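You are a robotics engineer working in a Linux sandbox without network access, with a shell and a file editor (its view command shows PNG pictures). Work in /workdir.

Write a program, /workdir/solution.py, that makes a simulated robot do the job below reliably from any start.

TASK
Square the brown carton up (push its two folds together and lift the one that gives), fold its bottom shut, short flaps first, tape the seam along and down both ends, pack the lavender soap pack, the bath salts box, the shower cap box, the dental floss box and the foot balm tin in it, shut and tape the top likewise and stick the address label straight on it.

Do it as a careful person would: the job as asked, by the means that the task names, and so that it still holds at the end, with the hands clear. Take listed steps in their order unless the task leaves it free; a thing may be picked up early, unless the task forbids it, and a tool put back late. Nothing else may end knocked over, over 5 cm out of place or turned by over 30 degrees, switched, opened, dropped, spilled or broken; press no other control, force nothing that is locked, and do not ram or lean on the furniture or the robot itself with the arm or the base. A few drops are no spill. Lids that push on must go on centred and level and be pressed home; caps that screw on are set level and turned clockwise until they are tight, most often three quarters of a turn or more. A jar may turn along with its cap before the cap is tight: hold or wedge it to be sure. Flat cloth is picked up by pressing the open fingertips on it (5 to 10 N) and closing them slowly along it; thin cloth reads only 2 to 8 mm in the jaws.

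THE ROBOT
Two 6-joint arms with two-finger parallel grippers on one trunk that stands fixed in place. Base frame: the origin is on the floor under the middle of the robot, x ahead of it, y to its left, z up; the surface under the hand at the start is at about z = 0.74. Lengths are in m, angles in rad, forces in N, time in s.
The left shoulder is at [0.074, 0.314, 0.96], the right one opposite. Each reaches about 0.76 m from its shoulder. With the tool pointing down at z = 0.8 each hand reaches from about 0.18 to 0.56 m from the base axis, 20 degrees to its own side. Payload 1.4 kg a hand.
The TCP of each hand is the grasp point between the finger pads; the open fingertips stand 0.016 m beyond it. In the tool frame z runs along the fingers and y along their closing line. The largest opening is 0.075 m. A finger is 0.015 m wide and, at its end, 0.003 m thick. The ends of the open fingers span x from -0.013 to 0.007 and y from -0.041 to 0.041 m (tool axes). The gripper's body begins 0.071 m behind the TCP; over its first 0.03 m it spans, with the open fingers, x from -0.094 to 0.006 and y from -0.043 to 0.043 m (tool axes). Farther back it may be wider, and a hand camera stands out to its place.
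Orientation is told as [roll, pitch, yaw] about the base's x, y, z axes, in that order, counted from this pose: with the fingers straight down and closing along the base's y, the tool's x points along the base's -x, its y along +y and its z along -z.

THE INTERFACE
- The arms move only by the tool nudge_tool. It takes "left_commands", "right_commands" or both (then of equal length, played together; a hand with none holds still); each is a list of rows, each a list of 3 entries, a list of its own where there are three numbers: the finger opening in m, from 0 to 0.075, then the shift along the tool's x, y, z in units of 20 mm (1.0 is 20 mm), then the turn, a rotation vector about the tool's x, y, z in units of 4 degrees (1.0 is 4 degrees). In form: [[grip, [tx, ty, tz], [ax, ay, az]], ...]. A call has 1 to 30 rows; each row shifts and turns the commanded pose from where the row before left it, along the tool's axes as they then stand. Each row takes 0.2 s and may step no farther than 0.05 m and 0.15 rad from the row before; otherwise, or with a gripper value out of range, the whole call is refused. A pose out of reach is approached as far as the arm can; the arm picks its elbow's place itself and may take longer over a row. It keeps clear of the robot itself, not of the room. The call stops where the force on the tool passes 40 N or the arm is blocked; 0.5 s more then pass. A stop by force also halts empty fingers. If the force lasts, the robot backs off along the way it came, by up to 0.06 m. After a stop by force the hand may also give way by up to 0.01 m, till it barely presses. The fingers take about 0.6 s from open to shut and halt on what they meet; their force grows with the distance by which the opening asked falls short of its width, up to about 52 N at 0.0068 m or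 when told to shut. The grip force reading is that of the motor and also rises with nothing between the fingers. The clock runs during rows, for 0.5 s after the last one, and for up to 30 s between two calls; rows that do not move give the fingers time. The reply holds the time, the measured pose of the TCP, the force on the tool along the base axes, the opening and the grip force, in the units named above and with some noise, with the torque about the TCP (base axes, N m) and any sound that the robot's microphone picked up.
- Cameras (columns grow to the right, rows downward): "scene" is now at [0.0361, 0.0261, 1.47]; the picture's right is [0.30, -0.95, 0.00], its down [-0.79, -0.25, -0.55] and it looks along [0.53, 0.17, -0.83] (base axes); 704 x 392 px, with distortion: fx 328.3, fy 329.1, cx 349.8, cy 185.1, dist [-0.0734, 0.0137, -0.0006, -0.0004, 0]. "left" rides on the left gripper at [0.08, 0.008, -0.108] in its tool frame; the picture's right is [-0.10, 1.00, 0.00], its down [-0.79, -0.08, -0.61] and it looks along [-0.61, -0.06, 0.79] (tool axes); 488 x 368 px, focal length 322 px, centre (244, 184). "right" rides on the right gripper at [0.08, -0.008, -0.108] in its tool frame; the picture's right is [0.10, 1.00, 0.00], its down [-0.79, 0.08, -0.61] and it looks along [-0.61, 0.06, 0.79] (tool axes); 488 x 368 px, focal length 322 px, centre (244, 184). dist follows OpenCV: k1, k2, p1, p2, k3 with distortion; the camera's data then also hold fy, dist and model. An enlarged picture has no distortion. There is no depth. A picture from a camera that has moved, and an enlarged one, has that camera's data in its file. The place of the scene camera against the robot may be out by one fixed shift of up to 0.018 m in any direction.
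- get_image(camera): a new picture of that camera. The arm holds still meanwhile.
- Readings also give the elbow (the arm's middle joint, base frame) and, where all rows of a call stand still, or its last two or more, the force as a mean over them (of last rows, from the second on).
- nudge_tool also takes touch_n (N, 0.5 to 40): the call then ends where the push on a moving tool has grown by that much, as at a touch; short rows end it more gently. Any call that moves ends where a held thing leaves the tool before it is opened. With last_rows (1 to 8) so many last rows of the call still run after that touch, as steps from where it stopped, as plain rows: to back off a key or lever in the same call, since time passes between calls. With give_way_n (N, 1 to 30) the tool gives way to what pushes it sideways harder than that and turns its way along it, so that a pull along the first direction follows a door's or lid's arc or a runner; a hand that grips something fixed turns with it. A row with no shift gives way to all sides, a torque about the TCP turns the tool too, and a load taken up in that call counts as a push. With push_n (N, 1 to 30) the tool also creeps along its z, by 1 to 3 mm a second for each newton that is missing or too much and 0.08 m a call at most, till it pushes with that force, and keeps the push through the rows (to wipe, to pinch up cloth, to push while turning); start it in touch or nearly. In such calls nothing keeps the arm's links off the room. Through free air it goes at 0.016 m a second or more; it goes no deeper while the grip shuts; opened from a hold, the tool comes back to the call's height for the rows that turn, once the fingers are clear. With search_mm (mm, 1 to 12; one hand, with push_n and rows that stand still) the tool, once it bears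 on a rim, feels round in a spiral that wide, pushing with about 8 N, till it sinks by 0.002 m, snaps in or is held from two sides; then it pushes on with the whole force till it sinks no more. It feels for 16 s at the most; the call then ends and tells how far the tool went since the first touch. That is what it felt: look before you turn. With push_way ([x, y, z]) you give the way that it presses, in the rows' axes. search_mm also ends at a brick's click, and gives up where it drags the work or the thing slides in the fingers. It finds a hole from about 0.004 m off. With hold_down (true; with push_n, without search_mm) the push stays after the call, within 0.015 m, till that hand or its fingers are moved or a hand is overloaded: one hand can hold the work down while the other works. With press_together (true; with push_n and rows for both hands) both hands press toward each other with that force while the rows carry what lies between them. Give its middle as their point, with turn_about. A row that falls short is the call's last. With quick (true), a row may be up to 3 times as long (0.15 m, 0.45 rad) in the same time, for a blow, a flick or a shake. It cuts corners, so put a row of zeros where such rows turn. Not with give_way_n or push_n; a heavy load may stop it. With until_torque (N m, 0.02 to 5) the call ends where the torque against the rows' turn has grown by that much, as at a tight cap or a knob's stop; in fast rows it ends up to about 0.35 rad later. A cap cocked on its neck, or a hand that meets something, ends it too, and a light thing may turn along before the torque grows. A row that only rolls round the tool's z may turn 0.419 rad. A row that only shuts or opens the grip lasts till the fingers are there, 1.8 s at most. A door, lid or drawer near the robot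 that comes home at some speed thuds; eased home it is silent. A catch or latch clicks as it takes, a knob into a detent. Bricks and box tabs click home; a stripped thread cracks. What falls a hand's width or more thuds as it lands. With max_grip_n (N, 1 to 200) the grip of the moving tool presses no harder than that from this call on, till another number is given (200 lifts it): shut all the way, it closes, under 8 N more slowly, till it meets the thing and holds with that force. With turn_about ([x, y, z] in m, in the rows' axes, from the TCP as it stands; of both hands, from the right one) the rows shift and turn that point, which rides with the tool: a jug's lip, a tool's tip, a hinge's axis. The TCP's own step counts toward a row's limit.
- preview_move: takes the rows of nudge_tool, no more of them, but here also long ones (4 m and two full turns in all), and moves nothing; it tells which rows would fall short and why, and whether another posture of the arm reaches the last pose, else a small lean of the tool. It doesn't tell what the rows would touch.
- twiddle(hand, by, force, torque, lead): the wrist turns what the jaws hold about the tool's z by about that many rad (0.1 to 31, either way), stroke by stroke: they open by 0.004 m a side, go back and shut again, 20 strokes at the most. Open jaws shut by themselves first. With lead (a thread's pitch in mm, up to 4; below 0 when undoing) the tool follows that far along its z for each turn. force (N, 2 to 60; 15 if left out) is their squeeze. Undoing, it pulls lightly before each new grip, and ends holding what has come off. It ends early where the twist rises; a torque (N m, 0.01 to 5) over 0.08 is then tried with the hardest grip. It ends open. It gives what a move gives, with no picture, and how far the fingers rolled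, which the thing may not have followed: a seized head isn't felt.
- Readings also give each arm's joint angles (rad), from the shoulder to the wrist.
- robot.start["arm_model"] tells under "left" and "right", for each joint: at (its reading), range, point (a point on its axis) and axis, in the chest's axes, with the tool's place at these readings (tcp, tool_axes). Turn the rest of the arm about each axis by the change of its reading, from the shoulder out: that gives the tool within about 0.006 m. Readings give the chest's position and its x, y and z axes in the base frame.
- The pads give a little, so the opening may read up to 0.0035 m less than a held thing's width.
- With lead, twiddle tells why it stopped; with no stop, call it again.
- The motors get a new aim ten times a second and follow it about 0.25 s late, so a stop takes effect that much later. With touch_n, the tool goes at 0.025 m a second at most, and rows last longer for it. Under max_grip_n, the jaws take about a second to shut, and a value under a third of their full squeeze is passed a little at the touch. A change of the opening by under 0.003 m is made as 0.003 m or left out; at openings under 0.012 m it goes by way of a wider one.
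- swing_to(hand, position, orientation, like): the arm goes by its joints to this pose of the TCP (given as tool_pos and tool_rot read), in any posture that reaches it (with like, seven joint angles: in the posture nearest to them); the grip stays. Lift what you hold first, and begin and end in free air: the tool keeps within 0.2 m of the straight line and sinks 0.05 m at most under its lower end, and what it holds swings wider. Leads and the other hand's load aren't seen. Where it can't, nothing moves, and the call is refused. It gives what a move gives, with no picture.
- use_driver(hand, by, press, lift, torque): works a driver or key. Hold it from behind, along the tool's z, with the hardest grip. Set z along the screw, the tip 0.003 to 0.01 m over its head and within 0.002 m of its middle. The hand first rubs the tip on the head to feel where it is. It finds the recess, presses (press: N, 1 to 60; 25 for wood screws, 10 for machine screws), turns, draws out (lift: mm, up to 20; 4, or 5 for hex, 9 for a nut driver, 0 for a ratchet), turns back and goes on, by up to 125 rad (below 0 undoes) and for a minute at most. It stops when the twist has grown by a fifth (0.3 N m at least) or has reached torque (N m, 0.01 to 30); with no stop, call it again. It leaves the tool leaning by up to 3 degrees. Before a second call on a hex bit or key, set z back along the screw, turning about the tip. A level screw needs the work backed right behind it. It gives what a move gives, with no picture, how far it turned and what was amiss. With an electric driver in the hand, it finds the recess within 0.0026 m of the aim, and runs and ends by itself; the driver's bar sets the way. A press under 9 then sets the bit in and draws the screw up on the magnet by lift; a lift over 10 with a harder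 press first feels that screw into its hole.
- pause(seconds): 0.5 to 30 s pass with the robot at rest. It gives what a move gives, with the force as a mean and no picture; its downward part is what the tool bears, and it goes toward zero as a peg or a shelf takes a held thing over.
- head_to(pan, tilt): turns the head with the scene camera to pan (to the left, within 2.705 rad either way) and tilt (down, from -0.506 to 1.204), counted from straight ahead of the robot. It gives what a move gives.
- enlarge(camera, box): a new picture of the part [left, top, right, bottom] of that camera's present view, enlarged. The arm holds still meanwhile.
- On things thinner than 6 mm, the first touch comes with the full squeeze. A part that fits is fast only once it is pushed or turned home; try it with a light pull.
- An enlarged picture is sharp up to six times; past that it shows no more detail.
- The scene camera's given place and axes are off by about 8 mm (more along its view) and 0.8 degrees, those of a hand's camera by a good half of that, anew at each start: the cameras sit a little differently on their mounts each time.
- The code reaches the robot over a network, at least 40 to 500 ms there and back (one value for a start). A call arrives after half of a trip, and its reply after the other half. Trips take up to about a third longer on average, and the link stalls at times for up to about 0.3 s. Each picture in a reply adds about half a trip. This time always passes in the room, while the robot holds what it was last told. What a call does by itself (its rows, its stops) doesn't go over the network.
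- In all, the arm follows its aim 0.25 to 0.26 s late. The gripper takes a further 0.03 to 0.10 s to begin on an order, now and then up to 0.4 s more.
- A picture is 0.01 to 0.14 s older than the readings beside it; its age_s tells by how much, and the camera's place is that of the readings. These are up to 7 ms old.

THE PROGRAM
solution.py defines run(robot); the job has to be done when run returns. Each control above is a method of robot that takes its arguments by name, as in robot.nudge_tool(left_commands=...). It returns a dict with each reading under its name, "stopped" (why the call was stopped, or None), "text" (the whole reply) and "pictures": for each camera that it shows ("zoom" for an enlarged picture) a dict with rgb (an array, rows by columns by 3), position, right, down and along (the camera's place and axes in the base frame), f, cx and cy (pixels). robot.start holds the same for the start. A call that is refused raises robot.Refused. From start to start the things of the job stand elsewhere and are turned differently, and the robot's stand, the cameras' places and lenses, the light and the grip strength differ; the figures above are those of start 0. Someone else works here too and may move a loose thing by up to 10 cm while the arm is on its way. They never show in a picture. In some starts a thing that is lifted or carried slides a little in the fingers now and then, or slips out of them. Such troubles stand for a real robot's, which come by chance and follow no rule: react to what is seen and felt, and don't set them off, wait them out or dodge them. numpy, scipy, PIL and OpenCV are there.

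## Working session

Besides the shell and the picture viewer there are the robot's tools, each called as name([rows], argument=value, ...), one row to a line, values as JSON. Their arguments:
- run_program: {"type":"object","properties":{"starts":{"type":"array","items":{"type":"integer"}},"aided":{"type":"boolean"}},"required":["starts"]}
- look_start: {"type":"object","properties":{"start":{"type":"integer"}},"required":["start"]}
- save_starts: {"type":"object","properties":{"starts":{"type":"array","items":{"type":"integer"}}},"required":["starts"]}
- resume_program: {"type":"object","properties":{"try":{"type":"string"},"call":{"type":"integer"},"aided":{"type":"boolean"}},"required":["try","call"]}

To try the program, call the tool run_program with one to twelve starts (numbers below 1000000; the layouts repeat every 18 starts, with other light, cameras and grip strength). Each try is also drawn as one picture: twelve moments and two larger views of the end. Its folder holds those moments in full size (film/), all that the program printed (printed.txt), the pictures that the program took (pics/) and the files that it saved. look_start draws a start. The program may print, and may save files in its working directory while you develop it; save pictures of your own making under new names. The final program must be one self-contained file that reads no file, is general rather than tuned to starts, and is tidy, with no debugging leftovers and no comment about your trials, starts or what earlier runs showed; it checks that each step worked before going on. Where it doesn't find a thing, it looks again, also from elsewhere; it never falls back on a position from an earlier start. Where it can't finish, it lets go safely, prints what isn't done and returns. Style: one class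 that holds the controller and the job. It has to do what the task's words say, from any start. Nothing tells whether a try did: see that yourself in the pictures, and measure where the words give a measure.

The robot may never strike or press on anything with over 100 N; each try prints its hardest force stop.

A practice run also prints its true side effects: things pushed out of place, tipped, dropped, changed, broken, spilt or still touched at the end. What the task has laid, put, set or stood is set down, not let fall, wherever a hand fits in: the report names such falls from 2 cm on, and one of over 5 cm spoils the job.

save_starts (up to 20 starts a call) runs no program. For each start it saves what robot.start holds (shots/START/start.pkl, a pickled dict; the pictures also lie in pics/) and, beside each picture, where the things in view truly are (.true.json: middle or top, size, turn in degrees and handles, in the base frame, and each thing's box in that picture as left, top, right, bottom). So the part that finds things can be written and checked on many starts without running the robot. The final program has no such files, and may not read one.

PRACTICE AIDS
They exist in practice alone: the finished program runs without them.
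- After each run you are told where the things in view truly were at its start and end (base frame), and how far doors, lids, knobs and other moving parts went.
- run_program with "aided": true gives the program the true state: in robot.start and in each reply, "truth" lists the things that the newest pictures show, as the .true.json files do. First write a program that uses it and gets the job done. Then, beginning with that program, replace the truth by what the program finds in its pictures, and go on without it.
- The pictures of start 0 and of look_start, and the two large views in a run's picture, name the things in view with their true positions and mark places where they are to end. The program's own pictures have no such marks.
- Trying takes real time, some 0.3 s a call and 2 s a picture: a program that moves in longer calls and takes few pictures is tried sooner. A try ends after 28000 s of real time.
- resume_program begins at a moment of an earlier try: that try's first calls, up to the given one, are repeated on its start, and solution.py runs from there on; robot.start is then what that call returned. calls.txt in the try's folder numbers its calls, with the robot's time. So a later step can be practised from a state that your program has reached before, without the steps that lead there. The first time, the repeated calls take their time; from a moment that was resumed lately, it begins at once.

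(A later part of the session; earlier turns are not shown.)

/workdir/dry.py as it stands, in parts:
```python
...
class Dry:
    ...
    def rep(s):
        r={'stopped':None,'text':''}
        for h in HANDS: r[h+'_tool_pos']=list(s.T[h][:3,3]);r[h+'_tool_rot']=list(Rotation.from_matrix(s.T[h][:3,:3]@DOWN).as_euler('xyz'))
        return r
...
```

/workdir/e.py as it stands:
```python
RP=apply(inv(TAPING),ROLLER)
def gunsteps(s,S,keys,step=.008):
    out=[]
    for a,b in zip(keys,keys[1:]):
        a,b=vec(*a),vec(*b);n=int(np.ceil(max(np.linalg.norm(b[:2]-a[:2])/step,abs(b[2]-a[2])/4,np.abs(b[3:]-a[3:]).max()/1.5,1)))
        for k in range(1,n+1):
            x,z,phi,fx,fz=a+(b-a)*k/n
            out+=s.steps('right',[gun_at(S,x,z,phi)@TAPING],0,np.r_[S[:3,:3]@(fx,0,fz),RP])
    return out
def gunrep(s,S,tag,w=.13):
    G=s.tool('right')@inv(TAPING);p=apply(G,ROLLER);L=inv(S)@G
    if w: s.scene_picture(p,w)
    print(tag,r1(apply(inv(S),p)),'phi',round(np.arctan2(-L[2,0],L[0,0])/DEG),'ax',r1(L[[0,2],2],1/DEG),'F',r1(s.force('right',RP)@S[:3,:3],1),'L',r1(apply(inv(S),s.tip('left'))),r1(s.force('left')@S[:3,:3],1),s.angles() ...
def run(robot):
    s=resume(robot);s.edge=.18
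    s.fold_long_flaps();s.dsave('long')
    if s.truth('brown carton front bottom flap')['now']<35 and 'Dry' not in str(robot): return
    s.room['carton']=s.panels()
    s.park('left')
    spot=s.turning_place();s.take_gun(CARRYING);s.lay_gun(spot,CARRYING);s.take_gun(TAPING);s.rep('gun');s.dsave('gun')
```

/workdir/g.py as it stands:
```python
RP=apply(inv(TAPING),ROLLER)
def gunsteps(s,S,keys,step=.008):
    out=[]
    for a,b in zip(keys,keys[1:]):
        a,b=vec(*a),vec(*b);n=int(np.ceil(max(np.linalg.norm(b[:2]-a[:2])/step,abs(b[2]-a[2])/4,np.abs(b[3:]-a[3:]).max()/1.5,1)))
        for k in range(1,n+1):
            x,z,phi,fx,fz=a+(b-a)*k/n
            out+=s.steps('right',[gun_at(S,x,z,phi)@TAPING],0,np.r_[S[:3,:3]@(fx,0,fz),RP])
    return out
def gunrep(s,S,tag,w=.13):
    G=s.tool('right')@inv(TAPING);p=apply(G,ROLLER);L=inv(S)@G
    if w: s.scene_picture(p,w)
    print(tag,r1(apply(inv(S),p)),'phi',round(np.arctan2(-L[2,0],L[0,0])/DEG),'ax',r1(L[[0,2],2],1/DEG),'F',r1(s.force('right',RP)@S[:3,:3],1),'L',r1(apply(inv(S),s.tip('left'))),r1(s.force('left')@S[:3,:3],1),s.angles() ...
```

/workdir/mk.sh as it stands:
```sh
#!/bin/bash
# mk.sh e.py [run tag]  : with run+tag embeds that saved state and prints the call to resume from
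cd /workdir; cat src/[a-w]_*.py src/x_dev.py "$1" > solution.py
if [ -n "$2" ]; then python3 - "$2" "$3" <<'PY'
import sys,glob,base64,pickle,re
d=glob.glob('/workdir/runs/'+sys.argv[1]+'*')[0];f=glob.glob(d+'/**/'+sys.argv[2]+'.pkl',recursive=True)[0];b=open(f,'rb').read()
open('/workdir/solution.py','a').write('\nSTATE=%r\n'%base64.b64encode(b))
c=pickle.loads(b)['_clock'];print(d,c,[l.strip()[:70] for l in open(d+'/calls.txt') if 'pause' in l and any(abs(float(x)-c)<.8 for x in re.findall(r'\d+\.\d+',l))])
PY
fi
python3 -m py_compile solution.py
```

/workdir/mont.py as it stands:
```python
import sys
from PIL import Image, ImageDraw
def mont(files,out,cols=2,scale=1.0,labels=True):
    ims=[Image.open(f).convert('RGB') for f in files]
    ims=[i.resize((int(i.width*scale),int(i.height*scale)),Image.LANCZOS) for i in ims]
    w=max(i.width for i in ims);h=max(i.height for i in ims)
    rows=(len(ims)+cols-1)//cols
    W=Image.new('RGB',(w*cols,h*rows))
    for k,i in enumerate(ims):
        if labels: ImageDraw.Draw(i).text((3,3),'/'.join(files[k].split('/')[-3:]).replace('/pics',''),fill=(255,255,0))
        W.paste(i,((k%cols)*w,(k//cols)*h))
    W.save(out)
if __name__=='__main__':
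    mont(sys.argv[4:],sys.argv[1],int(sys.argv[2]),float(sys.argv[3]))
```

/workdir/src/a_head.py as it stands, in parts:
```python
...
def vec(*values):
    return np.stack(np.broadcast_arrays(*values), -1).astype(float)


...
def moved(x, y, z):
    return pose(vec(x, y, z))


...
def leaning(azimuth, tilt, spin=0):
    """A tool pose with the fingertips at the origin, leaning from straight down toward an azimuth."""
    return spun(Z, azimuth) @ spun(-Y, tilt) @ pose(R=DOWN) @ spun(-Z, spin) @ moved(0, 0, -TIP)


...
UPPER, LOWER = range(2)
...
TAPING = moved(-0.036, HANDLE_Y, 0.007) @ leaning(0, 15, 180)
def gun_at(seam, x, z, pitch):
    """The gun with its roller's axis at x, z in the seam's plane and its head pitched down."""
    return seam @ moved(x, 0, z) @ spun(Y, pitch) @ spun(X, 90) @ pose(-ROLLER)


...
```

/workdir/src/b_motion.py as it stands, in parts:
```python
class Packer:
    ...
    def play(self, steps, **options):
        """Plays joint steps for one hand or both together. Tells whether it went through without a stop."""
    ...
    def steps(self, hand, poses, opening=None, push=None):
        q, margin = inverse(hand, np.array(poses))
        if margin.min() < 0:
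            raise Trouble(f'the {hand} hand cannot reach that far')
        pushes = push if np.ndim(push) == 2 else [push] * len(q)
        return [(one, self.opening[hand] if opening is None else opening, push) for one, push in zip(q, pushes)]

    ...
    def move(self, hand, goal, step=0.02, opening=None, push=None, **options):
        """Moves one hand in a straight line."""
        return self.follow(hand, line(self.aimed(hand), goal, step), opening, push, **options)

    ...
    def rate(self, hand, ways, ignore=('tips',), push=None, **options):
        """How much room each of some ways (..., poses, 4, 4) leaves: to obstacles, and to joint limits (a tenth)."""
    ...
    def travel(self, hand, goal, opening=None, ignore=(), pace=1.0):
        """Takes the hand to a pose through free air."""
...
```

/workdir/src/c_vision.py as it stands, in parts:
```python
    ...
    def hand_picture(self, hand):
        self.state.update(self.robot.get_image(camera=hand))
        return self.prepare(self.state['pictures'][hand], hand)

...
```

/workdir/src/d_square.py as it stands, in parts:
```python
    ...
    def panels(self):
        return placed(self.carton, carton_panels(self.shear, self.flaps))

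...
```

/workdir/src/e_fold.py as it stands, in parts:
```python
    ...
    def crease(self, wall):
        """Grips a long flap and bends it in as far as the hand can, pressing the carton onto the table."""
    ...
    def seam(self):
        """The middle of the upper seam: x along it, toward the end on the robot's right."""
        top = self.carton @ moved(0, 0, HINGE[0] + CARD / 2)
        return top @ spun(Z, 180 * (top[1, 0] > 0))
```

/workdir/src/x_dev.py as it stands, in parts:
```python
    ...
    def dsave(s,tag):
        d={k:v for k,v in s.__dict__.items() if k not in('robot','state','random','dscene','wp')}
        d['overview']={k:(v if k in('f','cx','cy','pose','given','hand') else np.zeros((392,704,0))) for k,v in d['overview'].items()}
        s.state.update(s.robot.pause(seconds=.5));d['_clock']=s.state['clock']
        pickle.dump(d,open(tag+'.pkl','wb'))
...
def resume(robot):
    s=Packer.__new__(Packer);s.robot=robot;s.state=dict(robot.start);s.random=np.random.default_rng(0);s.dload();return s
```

```bash
cd /workdir && cat src/c_vision.py src/d_square.py src/f_tape.py src/x_dev.py
```

```text
    # ---------------------------------------------------------------- pictures

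    def camera_of(self, picture, errors=None):
        """Where a picture's camera truly was, given the errors of the joints and of the mounts."""
        errors, hand = self.errors if errors is None else errors, picture['hand']
        if hand is None:
            T = picture['given']
            return pose(T[:3, 3] + errors['scene'][:3], from_rotvec(errors['scene'][3:]) @ T[:3, :3])
        mount = pose(errors[hand][6:9], from_rotvec(errors[hand][9:]))
        return forward(hand, picture['joints'] + errors[hand][:6]) @ picture['given'] @ mount

    def prepare(self, raw, hand):
        picture = {key: raw[key] for key in ('f', 'cx', 'cy')}
        rgb = raw['rgb'].astype(np.float32)
        picture.update(rgb=rgb, hand=hand, given=camera_pose(raw), card=card_map(rgb), warm=rgb[..., 0] - rgb[..., 2])
        if hand:
            picture['joints'] = self.joints(hand) - self.errors[hand][:6]
            picture['given'] = inv(self.read_pose(hand)) @ picture['given']
        picture['pose'] = self.camera_of(picture)
        clear = np.pad(np.ones(np.array(rgb.shape[:2]) - 2, np.float32), 1)
        ring = np.column_stack([np.cos(np.arange(12) * np.pi / 6), np.sin(np.arange(12) * np.pi / 6)])
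        for arm in HANDS:
            centres, radii = arm_balls(arm, self.joints(arm), self.state[arm + '_grip_width'], self.held[arm])
            seen = apply(inv(picture['pose']), centres)
            sizes = (radii + (0.005 if arm == hand else 0.009)) * np.linalg.norm(seen, axis=1) / seen[:, 2] ** 2
            discs = project(picture, centres)[:, None] + picture['f'] * sizes[:, None, None] * ring
            groups = [range(0, 4), range(4, 10), range(10, 14), range(14, 17), range(17, 20)] * (arm != hand)
            groups += [range(20, 28), range(28, 41), range(41, 54)] + [[i] for i in range(54, len(radii))]
            for group in groups:
                group = [i for i in group if seen[i, 2] > max(radii[i], 0.45 * np.linalg.norm(seen[i]))]
                if group:
                    hull = cv2.convexHull(np.clip(discs[group].reshape(-1, 2), -9999, 9999).astype(np.int32))
                    cv2.fillConvexPoly(clear, hull, 0)
        picture['clear'] = clear
        return picture

    def hand_picture(self, hand):
        self.state.update(self.robot.get_image(camera=hand))
        return self.prepare(self.state['pictures'][hand], hand)

    def point_head(self, point):
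        way = point - vec(0.03, 0, 1.47)
        self.state.update(self.robot.head_to(pan=float(np.arctan2(way[1], way[0])),
                                             tilt=float(min(1.2, np.arctan2(-way[2], np.hypot(*way[:2]))))))
        raw = self.robot.get_image(camera='scene')['pictures']['scene']
        self.overview = self.prepare(raw, None)

    def scene_picture(self, point=None, radius=0.25):
        """An undistorted picture of the scene camera: all of it, or what lies round a point."""
        size = vec(*self.overview['rgb'].shape[1::-1])
        middle, half = size / 2, size / 2
        if point is not None:
            distance = np.linalg.norm(point - self.overview['pose'][:3, 3])
            half = np.minimum(self.overview['f'] * radius / distance * vec(1.3, 1), half)
            middle = np.clip(project(self.overview, point), half, size - half)
        box = [int(v) for v in np.r_[middle - half, middle + half]]
        self.state.update(self.robot.enlarge(camera='scene', box=box))
        return self.prepare(self.state['pictures']['zoom'], None)

    def fit_outline(self, pictures, model, x, spread, reaches=(16, 10, 6, 3, 3), cameras=None):
        """Fits x so that the outline of the blocks model(x) lies on the edges of card in the pictures.

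        spread is the expected error of x. Gives x and, for each picture, the share of the outline that was found.
        """
        guess, spread = np.array(x, float), np.array(spread, float)
        scaled, shares = np.zeros(len(guess)), [0] * len(pictures)

        def views(x):
            return [{**p, 'pose': cameras(p, x)} for p in pictures] if cameras else pictures

        for reach in reaches:
            x = guess + scaled * spread
            blocks, found = model(x), []
            for k, picture in enumerate(views(x)):
                numbers, points, normals, pixels = outline(picture, blocks)
                offsets, good = find_edges(picture, pixels, normals, reach)
                visible = sample(picture['clear'], pixels[:, None] + normals[:, None] * vec(-4, 4)[:, None]).min(1)
                shares[k] = (good & (np.abs(offsets) < 2)).sum() / max((visible > 0.99).sum(), 20)
                found.append([a[good] for a in (numbers, points, normals, pixels + normals * offsets[:, None])])
            width = max(1.0, reach / 4)

            def residuals(scaled):
                x = guess + scaled * spread
                frames, parts = np.array([T for T, _ in model(x)]), [scaled]
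                for picture, (numbers, points, normals, targets) in zip(views(x), found):
                    world = np.einsum('nij,nj->ni', frames[numbers, :3, :3], points) + frames[numbers, :3, 3]
                    miss = ((project(picture, world) - targets) * normals).sum(1) / width
                    parts.append(0.4 * np.sign(miss) * np.sqrt(np.log1p(miss ** 2)))
                return np.concatenate(parts)

            scaled = least_squares(residuals, scaled, max_nfev=8, diff_step=None).x
        return guess + scaled * spread, shares

    def survey(self, pictures, shift=(0.01, 0.01, 0), turn=(0, 0, 4), shear=0, flaps=0, reaches=(20, 12, 6, 3, 3)):
        """Corrects the carton's place, turn (base axes), shear and flaps, each known to within the given spread."""
        spread = np.r_[shift, turn, shear, (np.zeros((2, 4)) + flaps).ravel()]
        free, known = spread > 0, np.r_[np.zeros(6), self.shear, self.flaps.ravel()]

        def state(x):
            full = known.copy()
            full[free] = x
            frame = pose(place(self.carton) + full[:3], from_rotvec(full[3:6] * DEG) @ self.carton[:3, :3])
            return frame, full[6], full[7:].reshape(2, 4)

        def model(x):
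            frame, *shape = state(x)
            return placed(frame, carton_panels(*shape))

        x, shares = self.fit_outline(pictures, model, known[free], spread[free], reaches)
        self.carton, self.shear, self.flaps = state(x)
        print('!survey', r1(place(self.carton)), r1([yaw_of(self.carton), self.shear], 1), r1(self.flaps, 1), r1(shares, 100),'front',r1(place(self.carton@wall_frame(self.shear,0)@moved(0,-CARD/2,0))))
        return min(shares)

    # ---------------------------------------------------------------- calibration

    def looking(self, hand, point, azimuth, tilt, spin, distance):
        """The tool pose from which the hand's camera sees a point above the fingers, looking in a given way."""
        camera = pose(point) @ leaning(azimuth, tilt, spin) @ moved(0, 0, TIP - distance) @ spun(X, -14)
        return camera @ inv(self.mounts[hand])

    def viewpoints(self, hand, point, count):
        """Well spread joint angles from which the hand's camera sees a point above the fingers."""
        draw = self.random.uniform((-130, 0, 0, 0.34), (130, 50, 360, 0.44), (600, 4)).T
        q, margin = inverse(hand, self.looking(hand, point, *draw))
        q = q[margin > 0.15]
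        q = q[self.clearance(hand, q) > 0.05]
        chosen = [self.aim[hand]]
        while len(chosen) <= min(count, len(q)):
            chosen.append(q[np.linalg.norm((q[:, None] - chosen) * vec(2, 2, 2, 1, 1, 0.6), axis=2).min(1).argmax()])
        return sorted(chosen[1:], key=lambda one: one[5])

    def calibrate(self):
        """Finds the errors of the joints and of the cameras from pictures of the flat carton."""
        middle = place(self.carton)
        panels, pictures = carton_panels(FLAT), [self.scene_picture(middle, 0.24)]
        for hand in HANDS:
            for q in self.viewpoints(hand, middle, 6):
                self.travel(hand, forward(hand, q))
                pictures.append(self.hand_picture(hand))
            self.park(hand)

        def errors(x):
            return {'scene': x[3:9], 'left': x[9:21], 'right': x[21:33]}

        def model(x):
            return placed(lying(*x[:3]), panels)

        arm = [0.015] * 3 + [0.025] * 3 + [0.004] * 3 + [0.008] * 3
        start = np.r_[self.carton[:2, 3], yaw_of(self.carton), np.zeros(30)]
        x, shares = self.fit_outline(pictures, model, start, [0.02, 0.02, 2.3] + [0.01] * 3 + [0.012] * 3 + arm * 2,
                                     (34, 24, 14, 8, 4, 3), lambda p, x: self.camera_of(p, errors(x)))
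        self.carton, self.errors = lying(*x[:3]), errors(x)
        self.overview['pose'] = self.camera_of(self.overview)
        for hand in HANDS:
            self.aim[hand] = self.aim[hand] + self.errors[hand][:6]
        return shares

    def park(self, hand):
        side = SIDE[hand]
        self.travel(hand, moved(0.25, 0.42 * side, 1.0) @ leaning(25 * side, 5))

    # ---------------------------------------------------------------- squaring the carton up

    def panels(self):
        return placed(self.carton, carton_panels(self.shear, self.flaps))

    def under_hinge(self):
        """The table under the middle of the flat carton's back flap's hinge: y away from its edge, z up."""
        middle = place(self.carton @ flap_frame(FLAT, BACK, 0))
        return flat_pose(*middle[:2], yaw_of(self.carton))

    def raise_flap(self):
        """Pinches the back flap between a fingertip at its hinge and one at its edge, and bends it up."""
        frame = self.under_hinge()

        def contact(side, opening):
            return vec(0.003, -np.sign(side) * opening / 2, TIP)

        def pinch(along, side, skew, roll, opening=0.071):
            rolled = frame @ moved(0, 0, 0.008) @ spun(-X, roll) @ moved(along, -0.0052, 0.0036 - 0.04 * along)
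            tool = spun(X, 7) @ leaning(90 + 90 * np.sign(side), skew)
            return rolled @ tool @ pose(Z * TIP - contact(side, opening))

        def rating(along, side, skew, roll):
            room = self.rate('right', pinch(along, side, skew, roll * vec(0, 0.5, 1)), push=-20 * Z, opening=OPEN)
            return np.minimum(room, 0.006) * 1e4 + roll[:, 0] - 0.1 * np.abs(skew[:, 0] - 15)

        (along, side, skew, roll), rate = self.search(rating, [(-0.01, 0.055), (-1, 1), (0, 30), (25, 60)])
        print('!pinch', r1([along]), r1([side, skew, roll, rate], 1))
        start, press = pinch(along, side, skew, 0, OPEN), np.r_[-20 * Z, contact(side, 0.071)]
        self.travel('right', raised(start, 0.025), OPEN)
        self.follow('right', raised(start, vec(0.018, 0.011, 0.006, 0.003, 0.001, 0)))
        self.move('right', start, push=np.r_[-20 * Z, contact(side, OPEN)])
        self.move('right', pinch(along, side, skew, 0), opening=0.064, push=press, max_grip_n=12)
        self.play({'right': [step for angle in np.r_[np.linspace(3, roll, int(roll / 3)), [roll] * 10] for step in
                             self.steps('right', [pinch(along, side, skew, angle)],
                                        push=np.r_[press, -frame[:3, 0] * angle / 150])]})
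        self.rep('roll',0)
        self.move('right', self.aimed('right'), opening=OPEN, max_grip_n=200)
        self.move('right', raised(pinch(along, side, skew, 0.6 * roll, OPEN), 0.035))
        self.flaps[UPPER, BACK] = -0.55 * (roll - 9)
        self.survey([self.scene_picture(place(self.carton), 0.24)])

    def scoop(self, along, side, skew, lean):
        """The tool at the raised back flap for a given opening, and the depth to which it takes the flap."""
        rest = -self.flaps[UPPER, BACK] * DEG
        edge = vec(-FLAP * np.cos(rest) - 0.002, 0.0087 + FLAP * np.sin(rest))
        lowest = 0.0105 + 0.008 * np.abs(np.sin(skew * DEG))
        depth = np.minimum((edge[1] - lowest) / np.cos(lean * DEG), 0.03)
        frame = self.under_hinge() @ moved(-along, *edge) @ spun(X, lean)

        def tool(opening, short=0.0, above=0.0):
            return frame @ moved(0, opening / 2 - short, above - depth) @ leaning(90 + 90 * np.sign(side), skew)

        return tool, depth

    def holds(self, values, grips):
        """The carton's frame and the hands' poses for values of (x, y, yaw, tilt, lift, shear, front, back flap)."""
        carton, shear = standing(*values[:5]), values[5]
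        return carton, {hand: carton @ flap_frame(shear, wall, values[6 + wall // 2]) @ grips[hand]
                        for hand, wall in (('left', FRONT), ('right', BACK))}

    def plan_squaring(self):
        """Chooses the two grips and the way of the carton from lying flat to standing, bent well past square."""
        lying_at = [*place(self.carton)[:2], yaw_of(self.carton), 0, 0, FLAT, 0]

        def layout(along, side, skew, lean, left_along, left_side, left_skew, x, y, yaw, tilt, gap, turn, more, splay):
            tool, depth = self.scoop(along, side, skew, lean)
            grips = {'right': flap_grip(along, depth, -side, skew),
                     'left': flap_grip(left_along, 0.026, left_side, left_skew)}
            last = yaw + turn + more
            keys = [lying_at + [lean - 90], [x, y, yaw, tilt, 0, FLAT, 0, -gap],
                    [x, y, yaw + turn, 90, 0.015, 50, -splay, -splay],
                    [*self.bench[:2], last, 90, 0.015, OVERBEND, -splay, -splay],
                    [*self.bench[:2], last + wrap(self.bench[2] - last, 180), 90, 0.01, 90, -splay, -splay]]
            return tool, grips, keys

        def rating(*choice):
            tool, grips, keys = layout(*choice)
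            values = glide(keys, (3, 2, 2, 2))
            carton, poses = self.holds(values, grips)
            flaps = placed(carton, carton_panels(values[5], [[values[6], 0, values[7], 0], [0] * 4])[4:8])
            shared = [(T[:, 2:], half) for T, half in flaps]
            right = inverse('right', poses['right'][:, 2:])[0]
            return np.min([
                self.rate('right', tool(0.05, 0.009, vec(0, 0.045)), opening=0.05, other=False),
                self.rate('right', poses['right'], (), opening=0, other=False, more=flaps[:2] + flaps[3:]),
                self.rate('left', poses['left'][:, 2:], (), opening=0, other=right, more=shared[1:]),
                self.rate('left', poses['left'][:, 2:3] @ moved(0, 0, vec(0, -0.05)), (), opening=0.045, more=[(T[:, :1], half) for T, half in shared[1:]],
                          other=right[:, :1]),
                self.free_space(carton_points(carton, values[5])) - 0.01], 0)

        self.opening['right'] = 0
        x, y = place(self.carton)[:2]
        least_lean = max(20, 57 + self.flaps[UPPER, BACK])
        choice, rate = self.search(rating, [(-0.085, -0.02), (-1, 1), (-30, 30), (least_lean, 60),
                                            (0.045, 0.09), (-1, 1), (-25, 25), (0.3, 0.5), (y - 0.12, y + 0.12),
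< truncated lines 258-264 >
...shear that follows from where the two hands hold the front and the back flap."""
        front, back = (self.tool(hand) @ inv(grips[hand]) for hand in HANDS)
        across, along = place(back) - place(front), unit(front[:3, 0] - back[:3, 0])
        return np.arctan2(np.linalg.norm(np.cross(across, along)), across @ along) / DEG

    def carry(self, values, grips, effort=0.0):
        """Both hands carry the carton through values (see holds) and shear it with an effort in N."""
        carton, poses = self.holds(values, grips)
        way = (carton @ spun(Z, values[5]))[:, :3, 1] * np.reshape(effort, (-1, 1))
        steps = {hand: [self.steps(hand, [T], push=np.r_[-SIDE[hand] * force + 0.5 * Z, 0, 0, FLAP - 0.01])[0]
                        for T, force in zip(poses[hand], way)] for hand in HANDS}
        self.carton = carton[-1]
        return self.play(steps)

    def grip_seen(self, hand, wall):
        """How a hand holds an upper flap, by the carton's surveyed pose."""
        T = inv(self.carton @ flap_frame(self.shear, wall, self.flaps[UPPER, wall])) @ self.tool(hand)
        side, (along, _, height) = np.sign(T[0, 0]), apply(T, Z * TIP)
        skew = np.arctan2(-side * T[0, 2], -T[2, 2]) / DEG
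        print('!grip', hand, r1([along, _, FLAP - height]), r1([side, skew], 1))
        return flap_grip(along, FLAP - height, side, skew)

    def square_up(self):
        self.raise_flap()
        self.rep('up',0)
        tool, grips, keys = self.plan_squaring()
        self.travel('right', tool(0.05, 0.009, 0.045), 0.05)
        self.follow('right', tool(0.05, *glide([(0.009, 0.045), (0.009, 0), (0, 0)], (6, 3))))
        self.play({'right': [self.steps('right', [tool(opening)], opening)[0] for opening in (0.042, 0.034, 0.026)]})
        self.move('right', tool(0.018), opening=0)
        self.move('right', self.holds(glide([keys[0]] * 2, [1]), grips)[1]['right'][0], 0.008)
        self.rep('shut',0)
        carton, poses = self.holds(glide(keys[:2], [16]), grips)
        self.follow('right', poses['right'], push=np.r_[0.5 * Z, 0, 0, 0.06])
        self.carton = carton[-1]
        self.flaps[UPPER, BACK] = keys[1][7]
        self.room['carton'] = self.panels()
        self.travel('left', poses['left'][-1] @ moved(0, 0, -0.065), 0.045)
        del self.room['carton']
        self.survey([self.scene_picture(place(self.carton), 0.24), self.hand_picture('left')], (0.01,) * 3, (4, 4, 3),
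                    0, [[0, 0, 5, 0], [0] * 4], (30, 20, 12, 6, 3, 3))
        self.rep('tilt',0)
        grips['right'] = self.grip_seen('right', BACK)
        goal = self.carton @ flap_frame(FLAT, FRONT, 0) @ grips['left']
        self.follow('left', goal @ moved(0, 0, np.linspace(-0.045, 0, 7)))
        self.grip('left', 0)
        self.rep('both',0)
        self.carry(glide(keys[1:3], [12]), grips, np.linspace(1, 2.5, 12))
        self.carry(glide(keys[2:4], [16]), grips, np.linspace(2.5, 4.5, 16))
        self.robot.pause(seconds=10)
        self.rep(round(self.shear_now(grips)))
        down = list(keys[4])
        down[4] = -0.004
        self.carry(glide(keys[3:] + [down], (14, 3)), grips, np.r_[np.linspace(4, 0, 8), [0] * 9])
        self.rep(round(self.shear_now(grips)),0)
        self.play({hand: self.steps(hand, joined(*[self.aimed(hand)] * 3), 0.04) for hand in HANDS})
        self.play({hand: self.steps(hand, self.aimed(hand) @ moved(0, 0, np.linspace(-0.01, -0.05, 5))) for hand in HANDS})
        self.carton, self.shear = standing(*down[:3]), 90.0
        self.flaps[UPPER] = (-5, 0, -28, 0)
        self.survey([self.scene_picture(place(self.carton), 0.24)], (0.012, 0.012, 0), (0, 0, 6), 8,
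                    [[6, 0, 8, 0], [0] * 4], (30, 20, 12, 6, 3, 3))
        self.rep('stands',0)

    # ---------------------------------------------------------------- the tape gun

    def take_gun(self, grasp):
        self.travel('right', raised(self.gun @ grasp, 0.075), 0.06)
        self.move('right', self.gun @ grasp, 0.015)
        self.grip('right', 0, max_grip_n=200)
        del self.room['gun']
        self.held['right'] = np.column_stack([apply(inv(grasp), GUN_BALLS[:, :3]), GUN_BALLS[:, 3]])
        self.load['right'] = np.r_[0, 0, 3.4, apply(inv(grasp), (0.02, 0, 0.028))]
        self.move('right', raised(self.gun @ grasp, 0.09), 0.015)

    def lay_gun(self, spot, grasp):
        self.travel('right', raised(spot @ grasp, 0.05))
        self.move('right', raised(spot @ grasp, 0.002), 0.01)
        self.load['right'] = None
        self.move('right', spot @ grasp)
        self.grip('right', 0.06)
        self.held['right'], self.gun, self.room['gun'] = None, spot, placed(spot, GUN_BLOCKS)
        self.move('right', raised(spot @ grasp, 0.08))

    def turning_place(self):
        """A free place where the gun can be laid down with the one grasp and taken with the other."""
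        def rating(x, y, yaw):
            spot = flat_pose(x, y, yaw)
            ways = joined(*(raised(spot @ grasp, vec(0, 0.07)) for grasp in (CARRYING, TAPING)))
            points = apply(spot, GUN_BALLS[:, :3])
            return np.min([self.rate('right', ways, ('tips', 'gun'), opening=0.06, other=False),
                           self.free_space(points, ('gun',)) - 0.02, points[..., 0].min((-1, -2)) - self.edge - 0.02], 0)

        (x, y, yaw), rate = self.search(rating, [(0.25, 0.65), (-0.7, -0.25), (-130, 130)])
        print('!park', r1([x, y]), round(yaw), r1([rate]))
        return flat_pose(x, y, yaw)
    # dev helpers
    def truth(s,name):
        for t in s.state.get('truth',[]):
            if t['name']==name: return t
    def angles(s):
        out=[]
        for t in s.state.get('truth',[]):
            if 'now' in t and abs(t['now'])>=.5 and 'back wall' not in t['name']: out.append(''.join(w[0] for w in t['name'].split()[2:]).upper()+'=%g'%t['now'])
            if t['name']=='brown carton': out.append(f"C{r1(t['centre'])}y{t['yaw']:g}t{t['tilt']}".replace(' ',''))
        return ' '.join(sorted(out))
    def droom(s,col,wall=-.8):
        s.room['column']=[block((col[0],col[1],.7),(1.2,.7,2))];s.room['wall']=[block((-1,-2,0),(2,wall,2))]
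    def dthings(s):
        for t in s.robot.start['truth']:
            n=t['name']
            if 'size' in t and 'carton' not in n and 'now' not in t:
                T=flat_pose(*t['centre'][:2],t['yaw']);z=vec(*t['size'])/2
                if 'gun' in n: s.room['gun']=placed(T,GUN_BLOCKS);s.gun=T
                elif 'label' in n: s.room['feeder']=[block((-.045,-.062,0),(.045,.062,.078),T)]
                else: s.room[n]=[block((-z[0],-z[1],0),(z[0],z[1],2*z[2]),T)]
    def dstart(s,cal=True):
        c=s.truth('brown carton');s.carton=lying(*c['centre'][:2],c['yaw'])@moved(.075,0,0)
        col={426:((.505,.21),-.6),517:((.56,.065),-.75),379:((.61,.22),-.6)}[round(c['centre'][0]*1e3)];s.droom(*col)
        for h in HANDS: s.park(h)
        s.point_head(vec(.45,col[0][1]-.25,.78))
        if cal:
            s.room['stuff']=[block((0,-1,0),(1,1,.82))];t=time.process_time();sh=s.calibrate();del s.room['stuff']
            print('cal',np.round(sh,2),r1(s.carton[:3,3]),round(yaw_of(s.carton),1),{k:r1(v) for k,v in s.errors.items()},round(time.process_time()-t))
    def dsave(s,tag):
        d={k:v for k,v in s.__dict__.items() if k not in('robot','state','random','dscene','wp')}
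        d['overview']={k:(v if k in('f','cx','cy','pose','given','hand') else np.zeros((392,704,0))) for k,v in d['overview'].items()}
        s.state.update(s.robot.pause(seconds=.5));d['_clock']=s.state['clock']
        pickle.dump(d,open(tag+'.pkl','wb'))
    def dcheck(s):
        (c,r),(d,t)=[arm_balls(h,inverse(h,s.command[h])[0],s.opening[h]) for h in HANDS]
        g=ball_gap(c,r,d,t)
        m=min(inverse(h,s.command[h])[1] for h in HANDS)
        p=min((block_distance(o,a[4:])-b[4:]).min() for o in s.room['robot'] for a,b in((c,r),(d,t)))
        f=sys._getframe()
        while f.f_back and f.f_code.co_name in('dcheck','play','move','follow'):f=f.f_back
        if g<.012 or m<.012 or p<.008: print('!cmdgap',r1([g,m,p]),f.f_code.co_name,f.f_lineno)
    def dload(s):
        import base64
        s.load=dict.fromkeys(HANDS);s.__dict__.update(pickle.loads(base64.b64decode(STATE)))
        if 'plate' in s.room:
            s.room={k:[v] for k,v in s.room.items()};s.room['robot']=s.room.pop('plate')+s.room.pop('mast')
            s.carton=lying(*s.carton[:2,3],yaw_of(s.carton))@moved(.075,0,0);s.shear=FLAT;s.flaps=np.zeros((2,4))
    def rep(s,t,w=.22,P=None,C=None):
        C=s.carton if C is None else C
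        if w: s.scene_picture(place(C) if P is None else P,w)
        print(t,*[f"{h[0]}{r1(apply(inv(C),s.tip(h)))}F{r1(s.force(h)@C[:3,:3],1)}w{s.state[h+'_grip_width']*1e3:.1f}".replace(' ','') for h in HANDS],s.angles(),s.state['stopped'][:60] if s.state.get('stopped') else '')

import pickle,json,time,sys
np.set_printoptions(precision=4,suppress=True,linewidth=170)
def r1(a,k=1e3): return [int(round(float(x)*k)) for x in np.ravel(a)]
def resume(robot):
    s=Packer.__new__(Packer);s.robot=robot;s.state=dict(robot.start);s.random=np.random.default_rng(0);s.dload();return s
```

resume_program(try="052_start7", call=75, aided=true)

```text
start 7: the program ran to its end; ended at 258 s after 39 calls; force stops 0; side effects: pc gun is still touched; picture: runs/056_start7/film.png
truly, at the start (base frame, m): brown carton middle [0.426, 0.039, 0.742], turned -92.0 degrees; lavender soap pack middle [0.353, 0.226, 0.754], turned 92.0 degrees; brown carton inside top [0.381, 0.041, 0.818], turned -92.0 degrees; bath salts box middle [0.33, 0.336, 0.759], turned 92.0 degrees; shower cap box middle [0.433, 0.288, 0.751], turned -112.0 degrees; dental floss box middle [0.385, 0.445, 0.75], turned 28.0 degrees; foot balm tin middle [0.248, 0.269, 0.752], turned 164.0 degrees; address label middle [0.635, -0.202, 0.815], turned -69.0 degrees; blue tape gun middle [0.433, -0.408, 0.769], turned -7.0 degrees; brown carton left bottom flap middle [0.342, 0.078, 0.748], turned to 0.0 degrees (shut 90.0, open 0.0); brown carton right bottom flap middle [0.333, -0.142, 0.744], turned to -0.0 degrees (shut 90.0, open 0.0); brown carton left wall middle [0.427, 0.074, 0.748], turned to 2.0 degrees (shut 90.0, open 0.0); brown carton front bottom flap middle [0.337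, 0.043, 0.742], turned to 0.0 degrees (shut 90.0, open 0.0); brown carton right wall middle [0.418, -0.146, 0.744], turned to 2.0 degrees (shut 90.0, open 0.0); brown carton back bottom flap middle [0.331, -0.107, 0.751], turned to 0.0 degrees (shut 90.0, open 0.0); brown carton back wall middle [0.419, -0.111, 0.751], turned to 178.0 degrees (shut 90.0, open 0.0)
truly, at the end (base frame, m): brown carton middle [0.492, -0.003, 0.866], turned 125.0 degrees; lavender soap pack middle [0.353, 0.226, 0.754], turned 92.0 degrees; brown carton inside top [0.429, -0.047, 0.911], turned 125.0 degrees; bath salts box middle [0.33, 0.336, 0.759], turned 92.0 degrees; shower cap box middle [0.433, 0.288, 0.751], turned -112.0 degrees; dental floss box middle [0.385, 0.445, 0.75], turned 28.0 degrees; foot balm tin middle [0.248, 0.269, 0.752], turned 164.0 degrees; address label middle [0.635, -0.202, 0.815], turned -69.0 degrees; blue tape gun middle [0.387, -0.364, 0.856], turned 71.0 degrees; brown carton left wall middle [0.492, -0.137, 0.866], turned to 88.5 degrees (shut 90.0, open 0.0); brown carton left top flap middle [0.492, -0.137, 0.782], turned to -0.4 degrees (shut 90.0, open 0.0); brown carton left bottom flap middle [0.471, -0.105, 0.909], turned to 96.2 degrees (shut 90.0, open 0.0); brown carton back wall middle [0.364, -0.087, 0.866], turned to 91.5 degrees (shut 90.0, open 0.0); brown carton back top flap middle [0.364, -0.087, 0.778], turned to 0.0 degrees (shut 90.0, open 0.0); wall lamp plug middle [0.498, 0.612, 1.122], turned -90.0 degrees; brown carton back bottom flap middle [0.386, -0.073, 0.945], turned to 43.3 degrees (shut 90.0, open 0.0)
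truly, parts that move: brown carton left bottom flap turns from 90 (shut) to 0 (open) degrees: 0 at the start, 0 to 96.4 on the way, 96.2 at the end; brown carton right bottom flap turns from 90 (shut) to 0 (open) degrees: -0 at the start, -0 to 94.9 on the way, 94.8 at the end; brown carton left wall turns from 90 (shut) to 0 (open) degrees: 2 at the start, 2 to 89.7 on the way, 88.5 at the end; brown carton front bottom flap turns from 90 (shut) to 0 (open) degrees: 0 at the start, -0.9 to 77 on the way, 43.1 at the end; brown carton right wall turns from 90 (shut) to 0 (open) degrees: 2 at the start, 2 to 89.7 on the way, 88.5 at the end; brown carton back bottom flap turns from 90 (shut) to 0 (open) degrees: 0 at the start, -23.5 to 77.2 on the way, 43.3 at the end; brown carton back wall turns from 90 (shut) to 0 (open) degrees: 178 at the start, 90.3 to 178 on the way, 91.5 at the end; brown carton right top flap turns from 90 (shut) to 0 (open) degrees: 1.2 at the start, 1.2 to 1.2 on the way, 1.2 at the end
!crease {'l': ([85], [0, 69, 76], 133), 'r': ([-85], [-1, -37, 78], -627)}
grip l[84,-74,97]F[-2,0,-1]w2.6 r[-206,360,132]F[0,0,-1]w0.0 BBF=-22.4 C[491,-3,867]y125t90 FBF=1.1 FTF=0.8 LBF=96.3 RBF=94.9 RTF=1.2 RW=88.5 
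bent l[86,-27,58]F[3,2,8]w2.6 r[-206,361,132]F[0,0,-1]w0.0 BBF=-22.4 C[492,-3,866]y125t90 FBF=77 FTF=2.4 LBF=96.3 RBF=94.8 RTF=1.2 RW=88.7 
!survey [422, -43, 866] [125, 87] [43, 95, -23, 96, 0, 0, 0, 0] [98] front [487, -2, 866]
let go l[124,-34,99]F[4,2,2]w21.6 r[-212,356,132]F[0,0,-1]w0.0 BBF=-22.4 C[492,-1,866]y125t90 FBF=43.1 FTF=1.6 LBF=96.3 RBF=94.8 RTF=1.2 RW=88.2 
!crease {'l': ([-85], [0, 66, 76], 133), 'r': ([-85], [-1, -70, 40], -436)}
grip l[91,95,91]F[2,0,1]w2.6 r[-211,356,132]F[0,0,-2]w0.0 BBF=-23.5 BTF=0.7 C[490,-3,866]y125t90 FBF=43.1 LBF=96.2 RBF=94.8 RTF=1.2 RW=88.2 
bent l[92,33,57]F[0,1,7]w2.7 r[-211,356,132]F[0,0,-2]w0.0 BBF=77.2 C[492,-2,866]y125t90 FBF=43.1 LBF=96.2 RBF=94.8 RTF=1.2 RW=89.1 
!survey [422, -44, 866] [125, 88] [43, 95, 42, 96, 0, 0, 0, 0] [98] front [487, -3, 866]
let go l[132,32,99]F[-1,0,-1]w21.6 r[-210,356,132]F[0,0,-2]w0.0 BBF=43.3 C[492,-3,866]y125t90 FBF=43.1 LBF=96.2 RBF=94.8 RTF=1.2 RW=88.5 
!park [382, -354] 72 [34]
gun l[481,-123,134]F[0,0,0]w21.6 r[-267,226,-33]F[0,-1,-1]w21.9 BBF=43.3 C[492,-3,866]y125t90 LBF=96.2 LW=88.5
```

```bash
cd /workdir && ls runs/056_start7 runs/056_start7/pics | head -40; cat show.sh; tail -5 runs/056_start7/calls.txt | cut -c1-200
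```

```text
runs/056_start7:
calls.txt
film
film.png
gun.pkl
long.pkl
pics
printed.txt
solution.py

runs/056_start7/pics:
111_zoom.json
111_zoom.png
116_zoom.json
116_zoom.png
124_zoom.json
124_zoom.png
129_zoom.json
129_zoom.png
147_zoom.json
147_zoom.png
#!/bin/bash
# show.sh cols scale [glob] [run]
cd /workdir; d=${4:-$(ls -d runs/* | sort -V | tail -1)}; echo $d
python3 mont.py v/a.png $1 $2 $(ls $d/pics/${3:-*}.png | grep -v '/000_' | sort -V)
110 254.0 s nudge_tool
111 255.4 s nudge_tool
112 257.2 s nudge_tool
113 257.2 s enlarge
114 258.4 s pause
```

View /workdir/runs/056_start7/film.png

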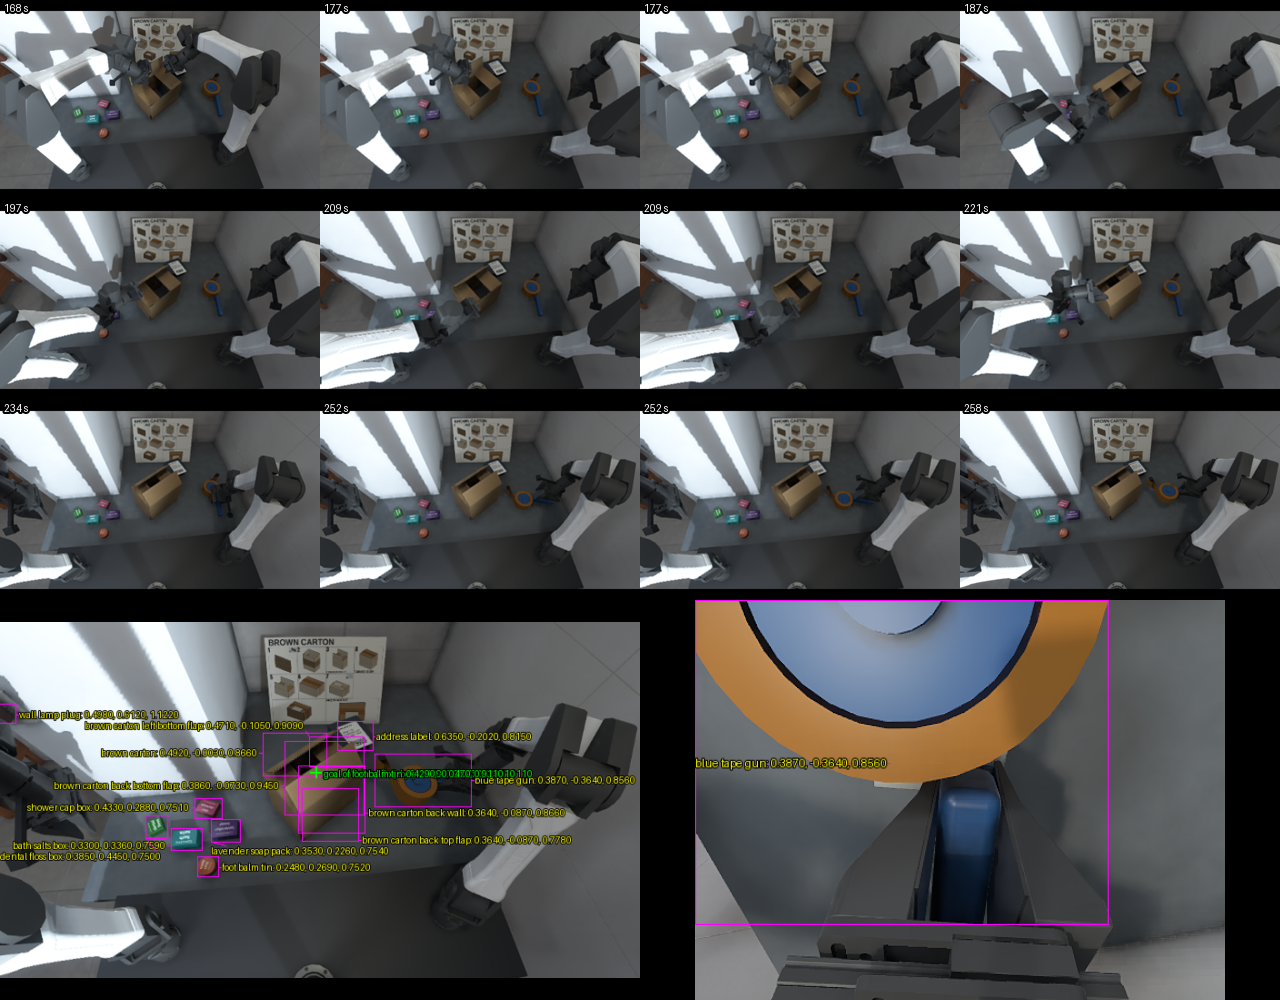

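```bash
cd /workdir && cat dry.py t.py
cat g.py > e.py; cat >> e.py <<'E'
def run(robot):
    s=resume(robot);S=s.seam()
    def P(x,z,tilt,spin): return S@moved(x,0,z)@leaning(0,tilt,spin)
    for spin in (0,180):
        print(spin,[(t,round(float(s.rate('left',P(-.06,vec(.08,.04,0),t,spin),opening=.06,other=False))*1e3)) for t in (0,15,30,45)])
    tilt,spin,x0=35,0,-.06
    s.room['carton']=s.panels()
    s.travel('left',P(x0,.08,tilt,spin),.068)
    del s.room['carton']
    s.move('left',P(x0,.048,tilt,spin),.01)
    st=[]
    for k in np.linspace(0,1,14):
        st+=s.steps('left',[P(x0,.048*(1-k)+.001,tilt,spin)],.068-.034*k,-Z*min(16,2+26*k))
    s.play({'left':st});s.flaps[UPPER,::2]=90
    s.rep('shut');s.hand_picture('left')
    s.room['carton']=s.panels()
    s.travel('right',gun_at(S,.16,-.04,92)@TAPING)
    del s.room['carton']
    def go(keys,tag):
        s.play({'right':gunsteps(s,S,keys)});gunrep(s,S,tag,.2);s.hand_picture('left')
    go([(.16,-.04,92,0,0),(.1255,-.05,92,0,0),(.1255,-.05,92,-5,0)],'wall')
    s.dsave('wall')
    go([(.1255,-.05,92,-5,0),(.1255,-.002,88,-5,0),(.1225,.0085,80,-4,-4),(.1135,.012,72,0,-8),(.09,.012,68,0,-8)],'corner')
    go([(.09,.012,68,0,-8),(.03,.012,68,0,-8)],'top')
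    go([(.03,.012,68,0,-8),(.03,.012,68,0,0),(.03,.05,68,0,0)],'up')
E
./mk.sh e.py 056 gun && python3 dry.py 7
```

```text
"dry run of solution.py on a perfect, contact-free robot"
import glob,json,sys,pickle,numpy as np,runpy,os,io,contextlib
os.chdir('/tmp');g=runpy.run_path('/workdir/solution.py');globals().update({k:v for k,v in g.items() if not k.startswith('__')})
class Dry:
    def __init__(s):
        s.start=pickle.load(open('/workdir/shots/%s/start.pkl'%(sys.argv[1] if len(sys.argv)>1 else 1),'rb'));s.pics=s.start['pictures']
        s.T={h:pose(s.start[h+'_tool_pos'],Rotation.from_euler('xyz',s.start[h+'_tool_rot']).as_matrix()@DOWN) for h in HANDS}
        if 'STATE' in g:
            import base64;d=pickle.loads(base64.b64decode(STATE));s.T=dict(d['command'])
            for h in HANDS:s.start[h+'_grip_width']=d['opening'][h]
        s.start['truth']=json.load(open(glob.glob('/workdir/shots/%s/pics/*scene.true.json'%(sys.argv[1] if len(sys.argv)>1 else 1))[0]))
        if isinstance(s.start['truth'],dict): s.start['truth']=[v for v in s.start['truth'].values() if isinstance(v,list)][0]
        s.n=0;s.start.update(s.rep())
    def rep(s):
        r={'stopped':None,'text':''}
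        for h in HANDS: r[h+'_tool_pos']=list(s.T[h][:3,3]);r[h+'_tool_rot']=list(Rotation.from_matrix(s.T[h][:3,:3]@DOWN).as_euler('xyz'))
        return r
    def nudge_tool(s,**k):
        s.n+=1;r={}
        for h in HANDS:
            for gq,t,a in k.get(h+'_commands',[]): s.T[h]=s.T[h]@pose(np.array(t)*.02,from_rotvec(np.array(a)*4*DEG));r[h+'_grip_width']=gq
        return {**s.rep(),**r}
    def pause(s,**k): return s.rep()
    head_to=preview_move=pause
    def get_image(s,camera): return {'pictures':s.pics}
    def enlarge(s,camera,box): return {'pictures':{'zoom':s.pics[camera]}}
Packer.survey=lambda *a,**k:1.0
d=Dry();out=io.StringIO()
try:
    with contextlib.redirect_stdout(out): g['run'](d)
    print('dry ok',d.n,'calls',[l for l in out.getvalue().split('\n') if l.startswith('!')][:12])
except Exception:
    import traceback;print(out.getvalue()[-300:]);print(''.join(traceback.format_exc().split('\n  File')[2:])[-900:])
import glob
exec(''.join(open(f).read() for f in sorted(glob.glob('/workdir/src/[a-x]_*.py'))))
from PIL import Image
def load(f):
    p=json.load(open(f.replace('.png','.json')))
    p={k:(np.array(v) if isinstance(v,list) else v) for k,v in p.items()}
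    p['rgb']=np.array(Image.open(f).convert('RGB'));return p
class Fake:
    def __init__(s,i): s.start=pickle.load(open(f'/workdir/shots/{i}/start.pkl','rb'))
def lastfile(n,run='*'): return sorted(glob.glob(f'/workdir/runs/{run}*/**/{n}',recursive=True))[-1]
/workdir/runs/056_start7 258.4 ['114 258.4 s pause']
dry ok 8 calls []
```

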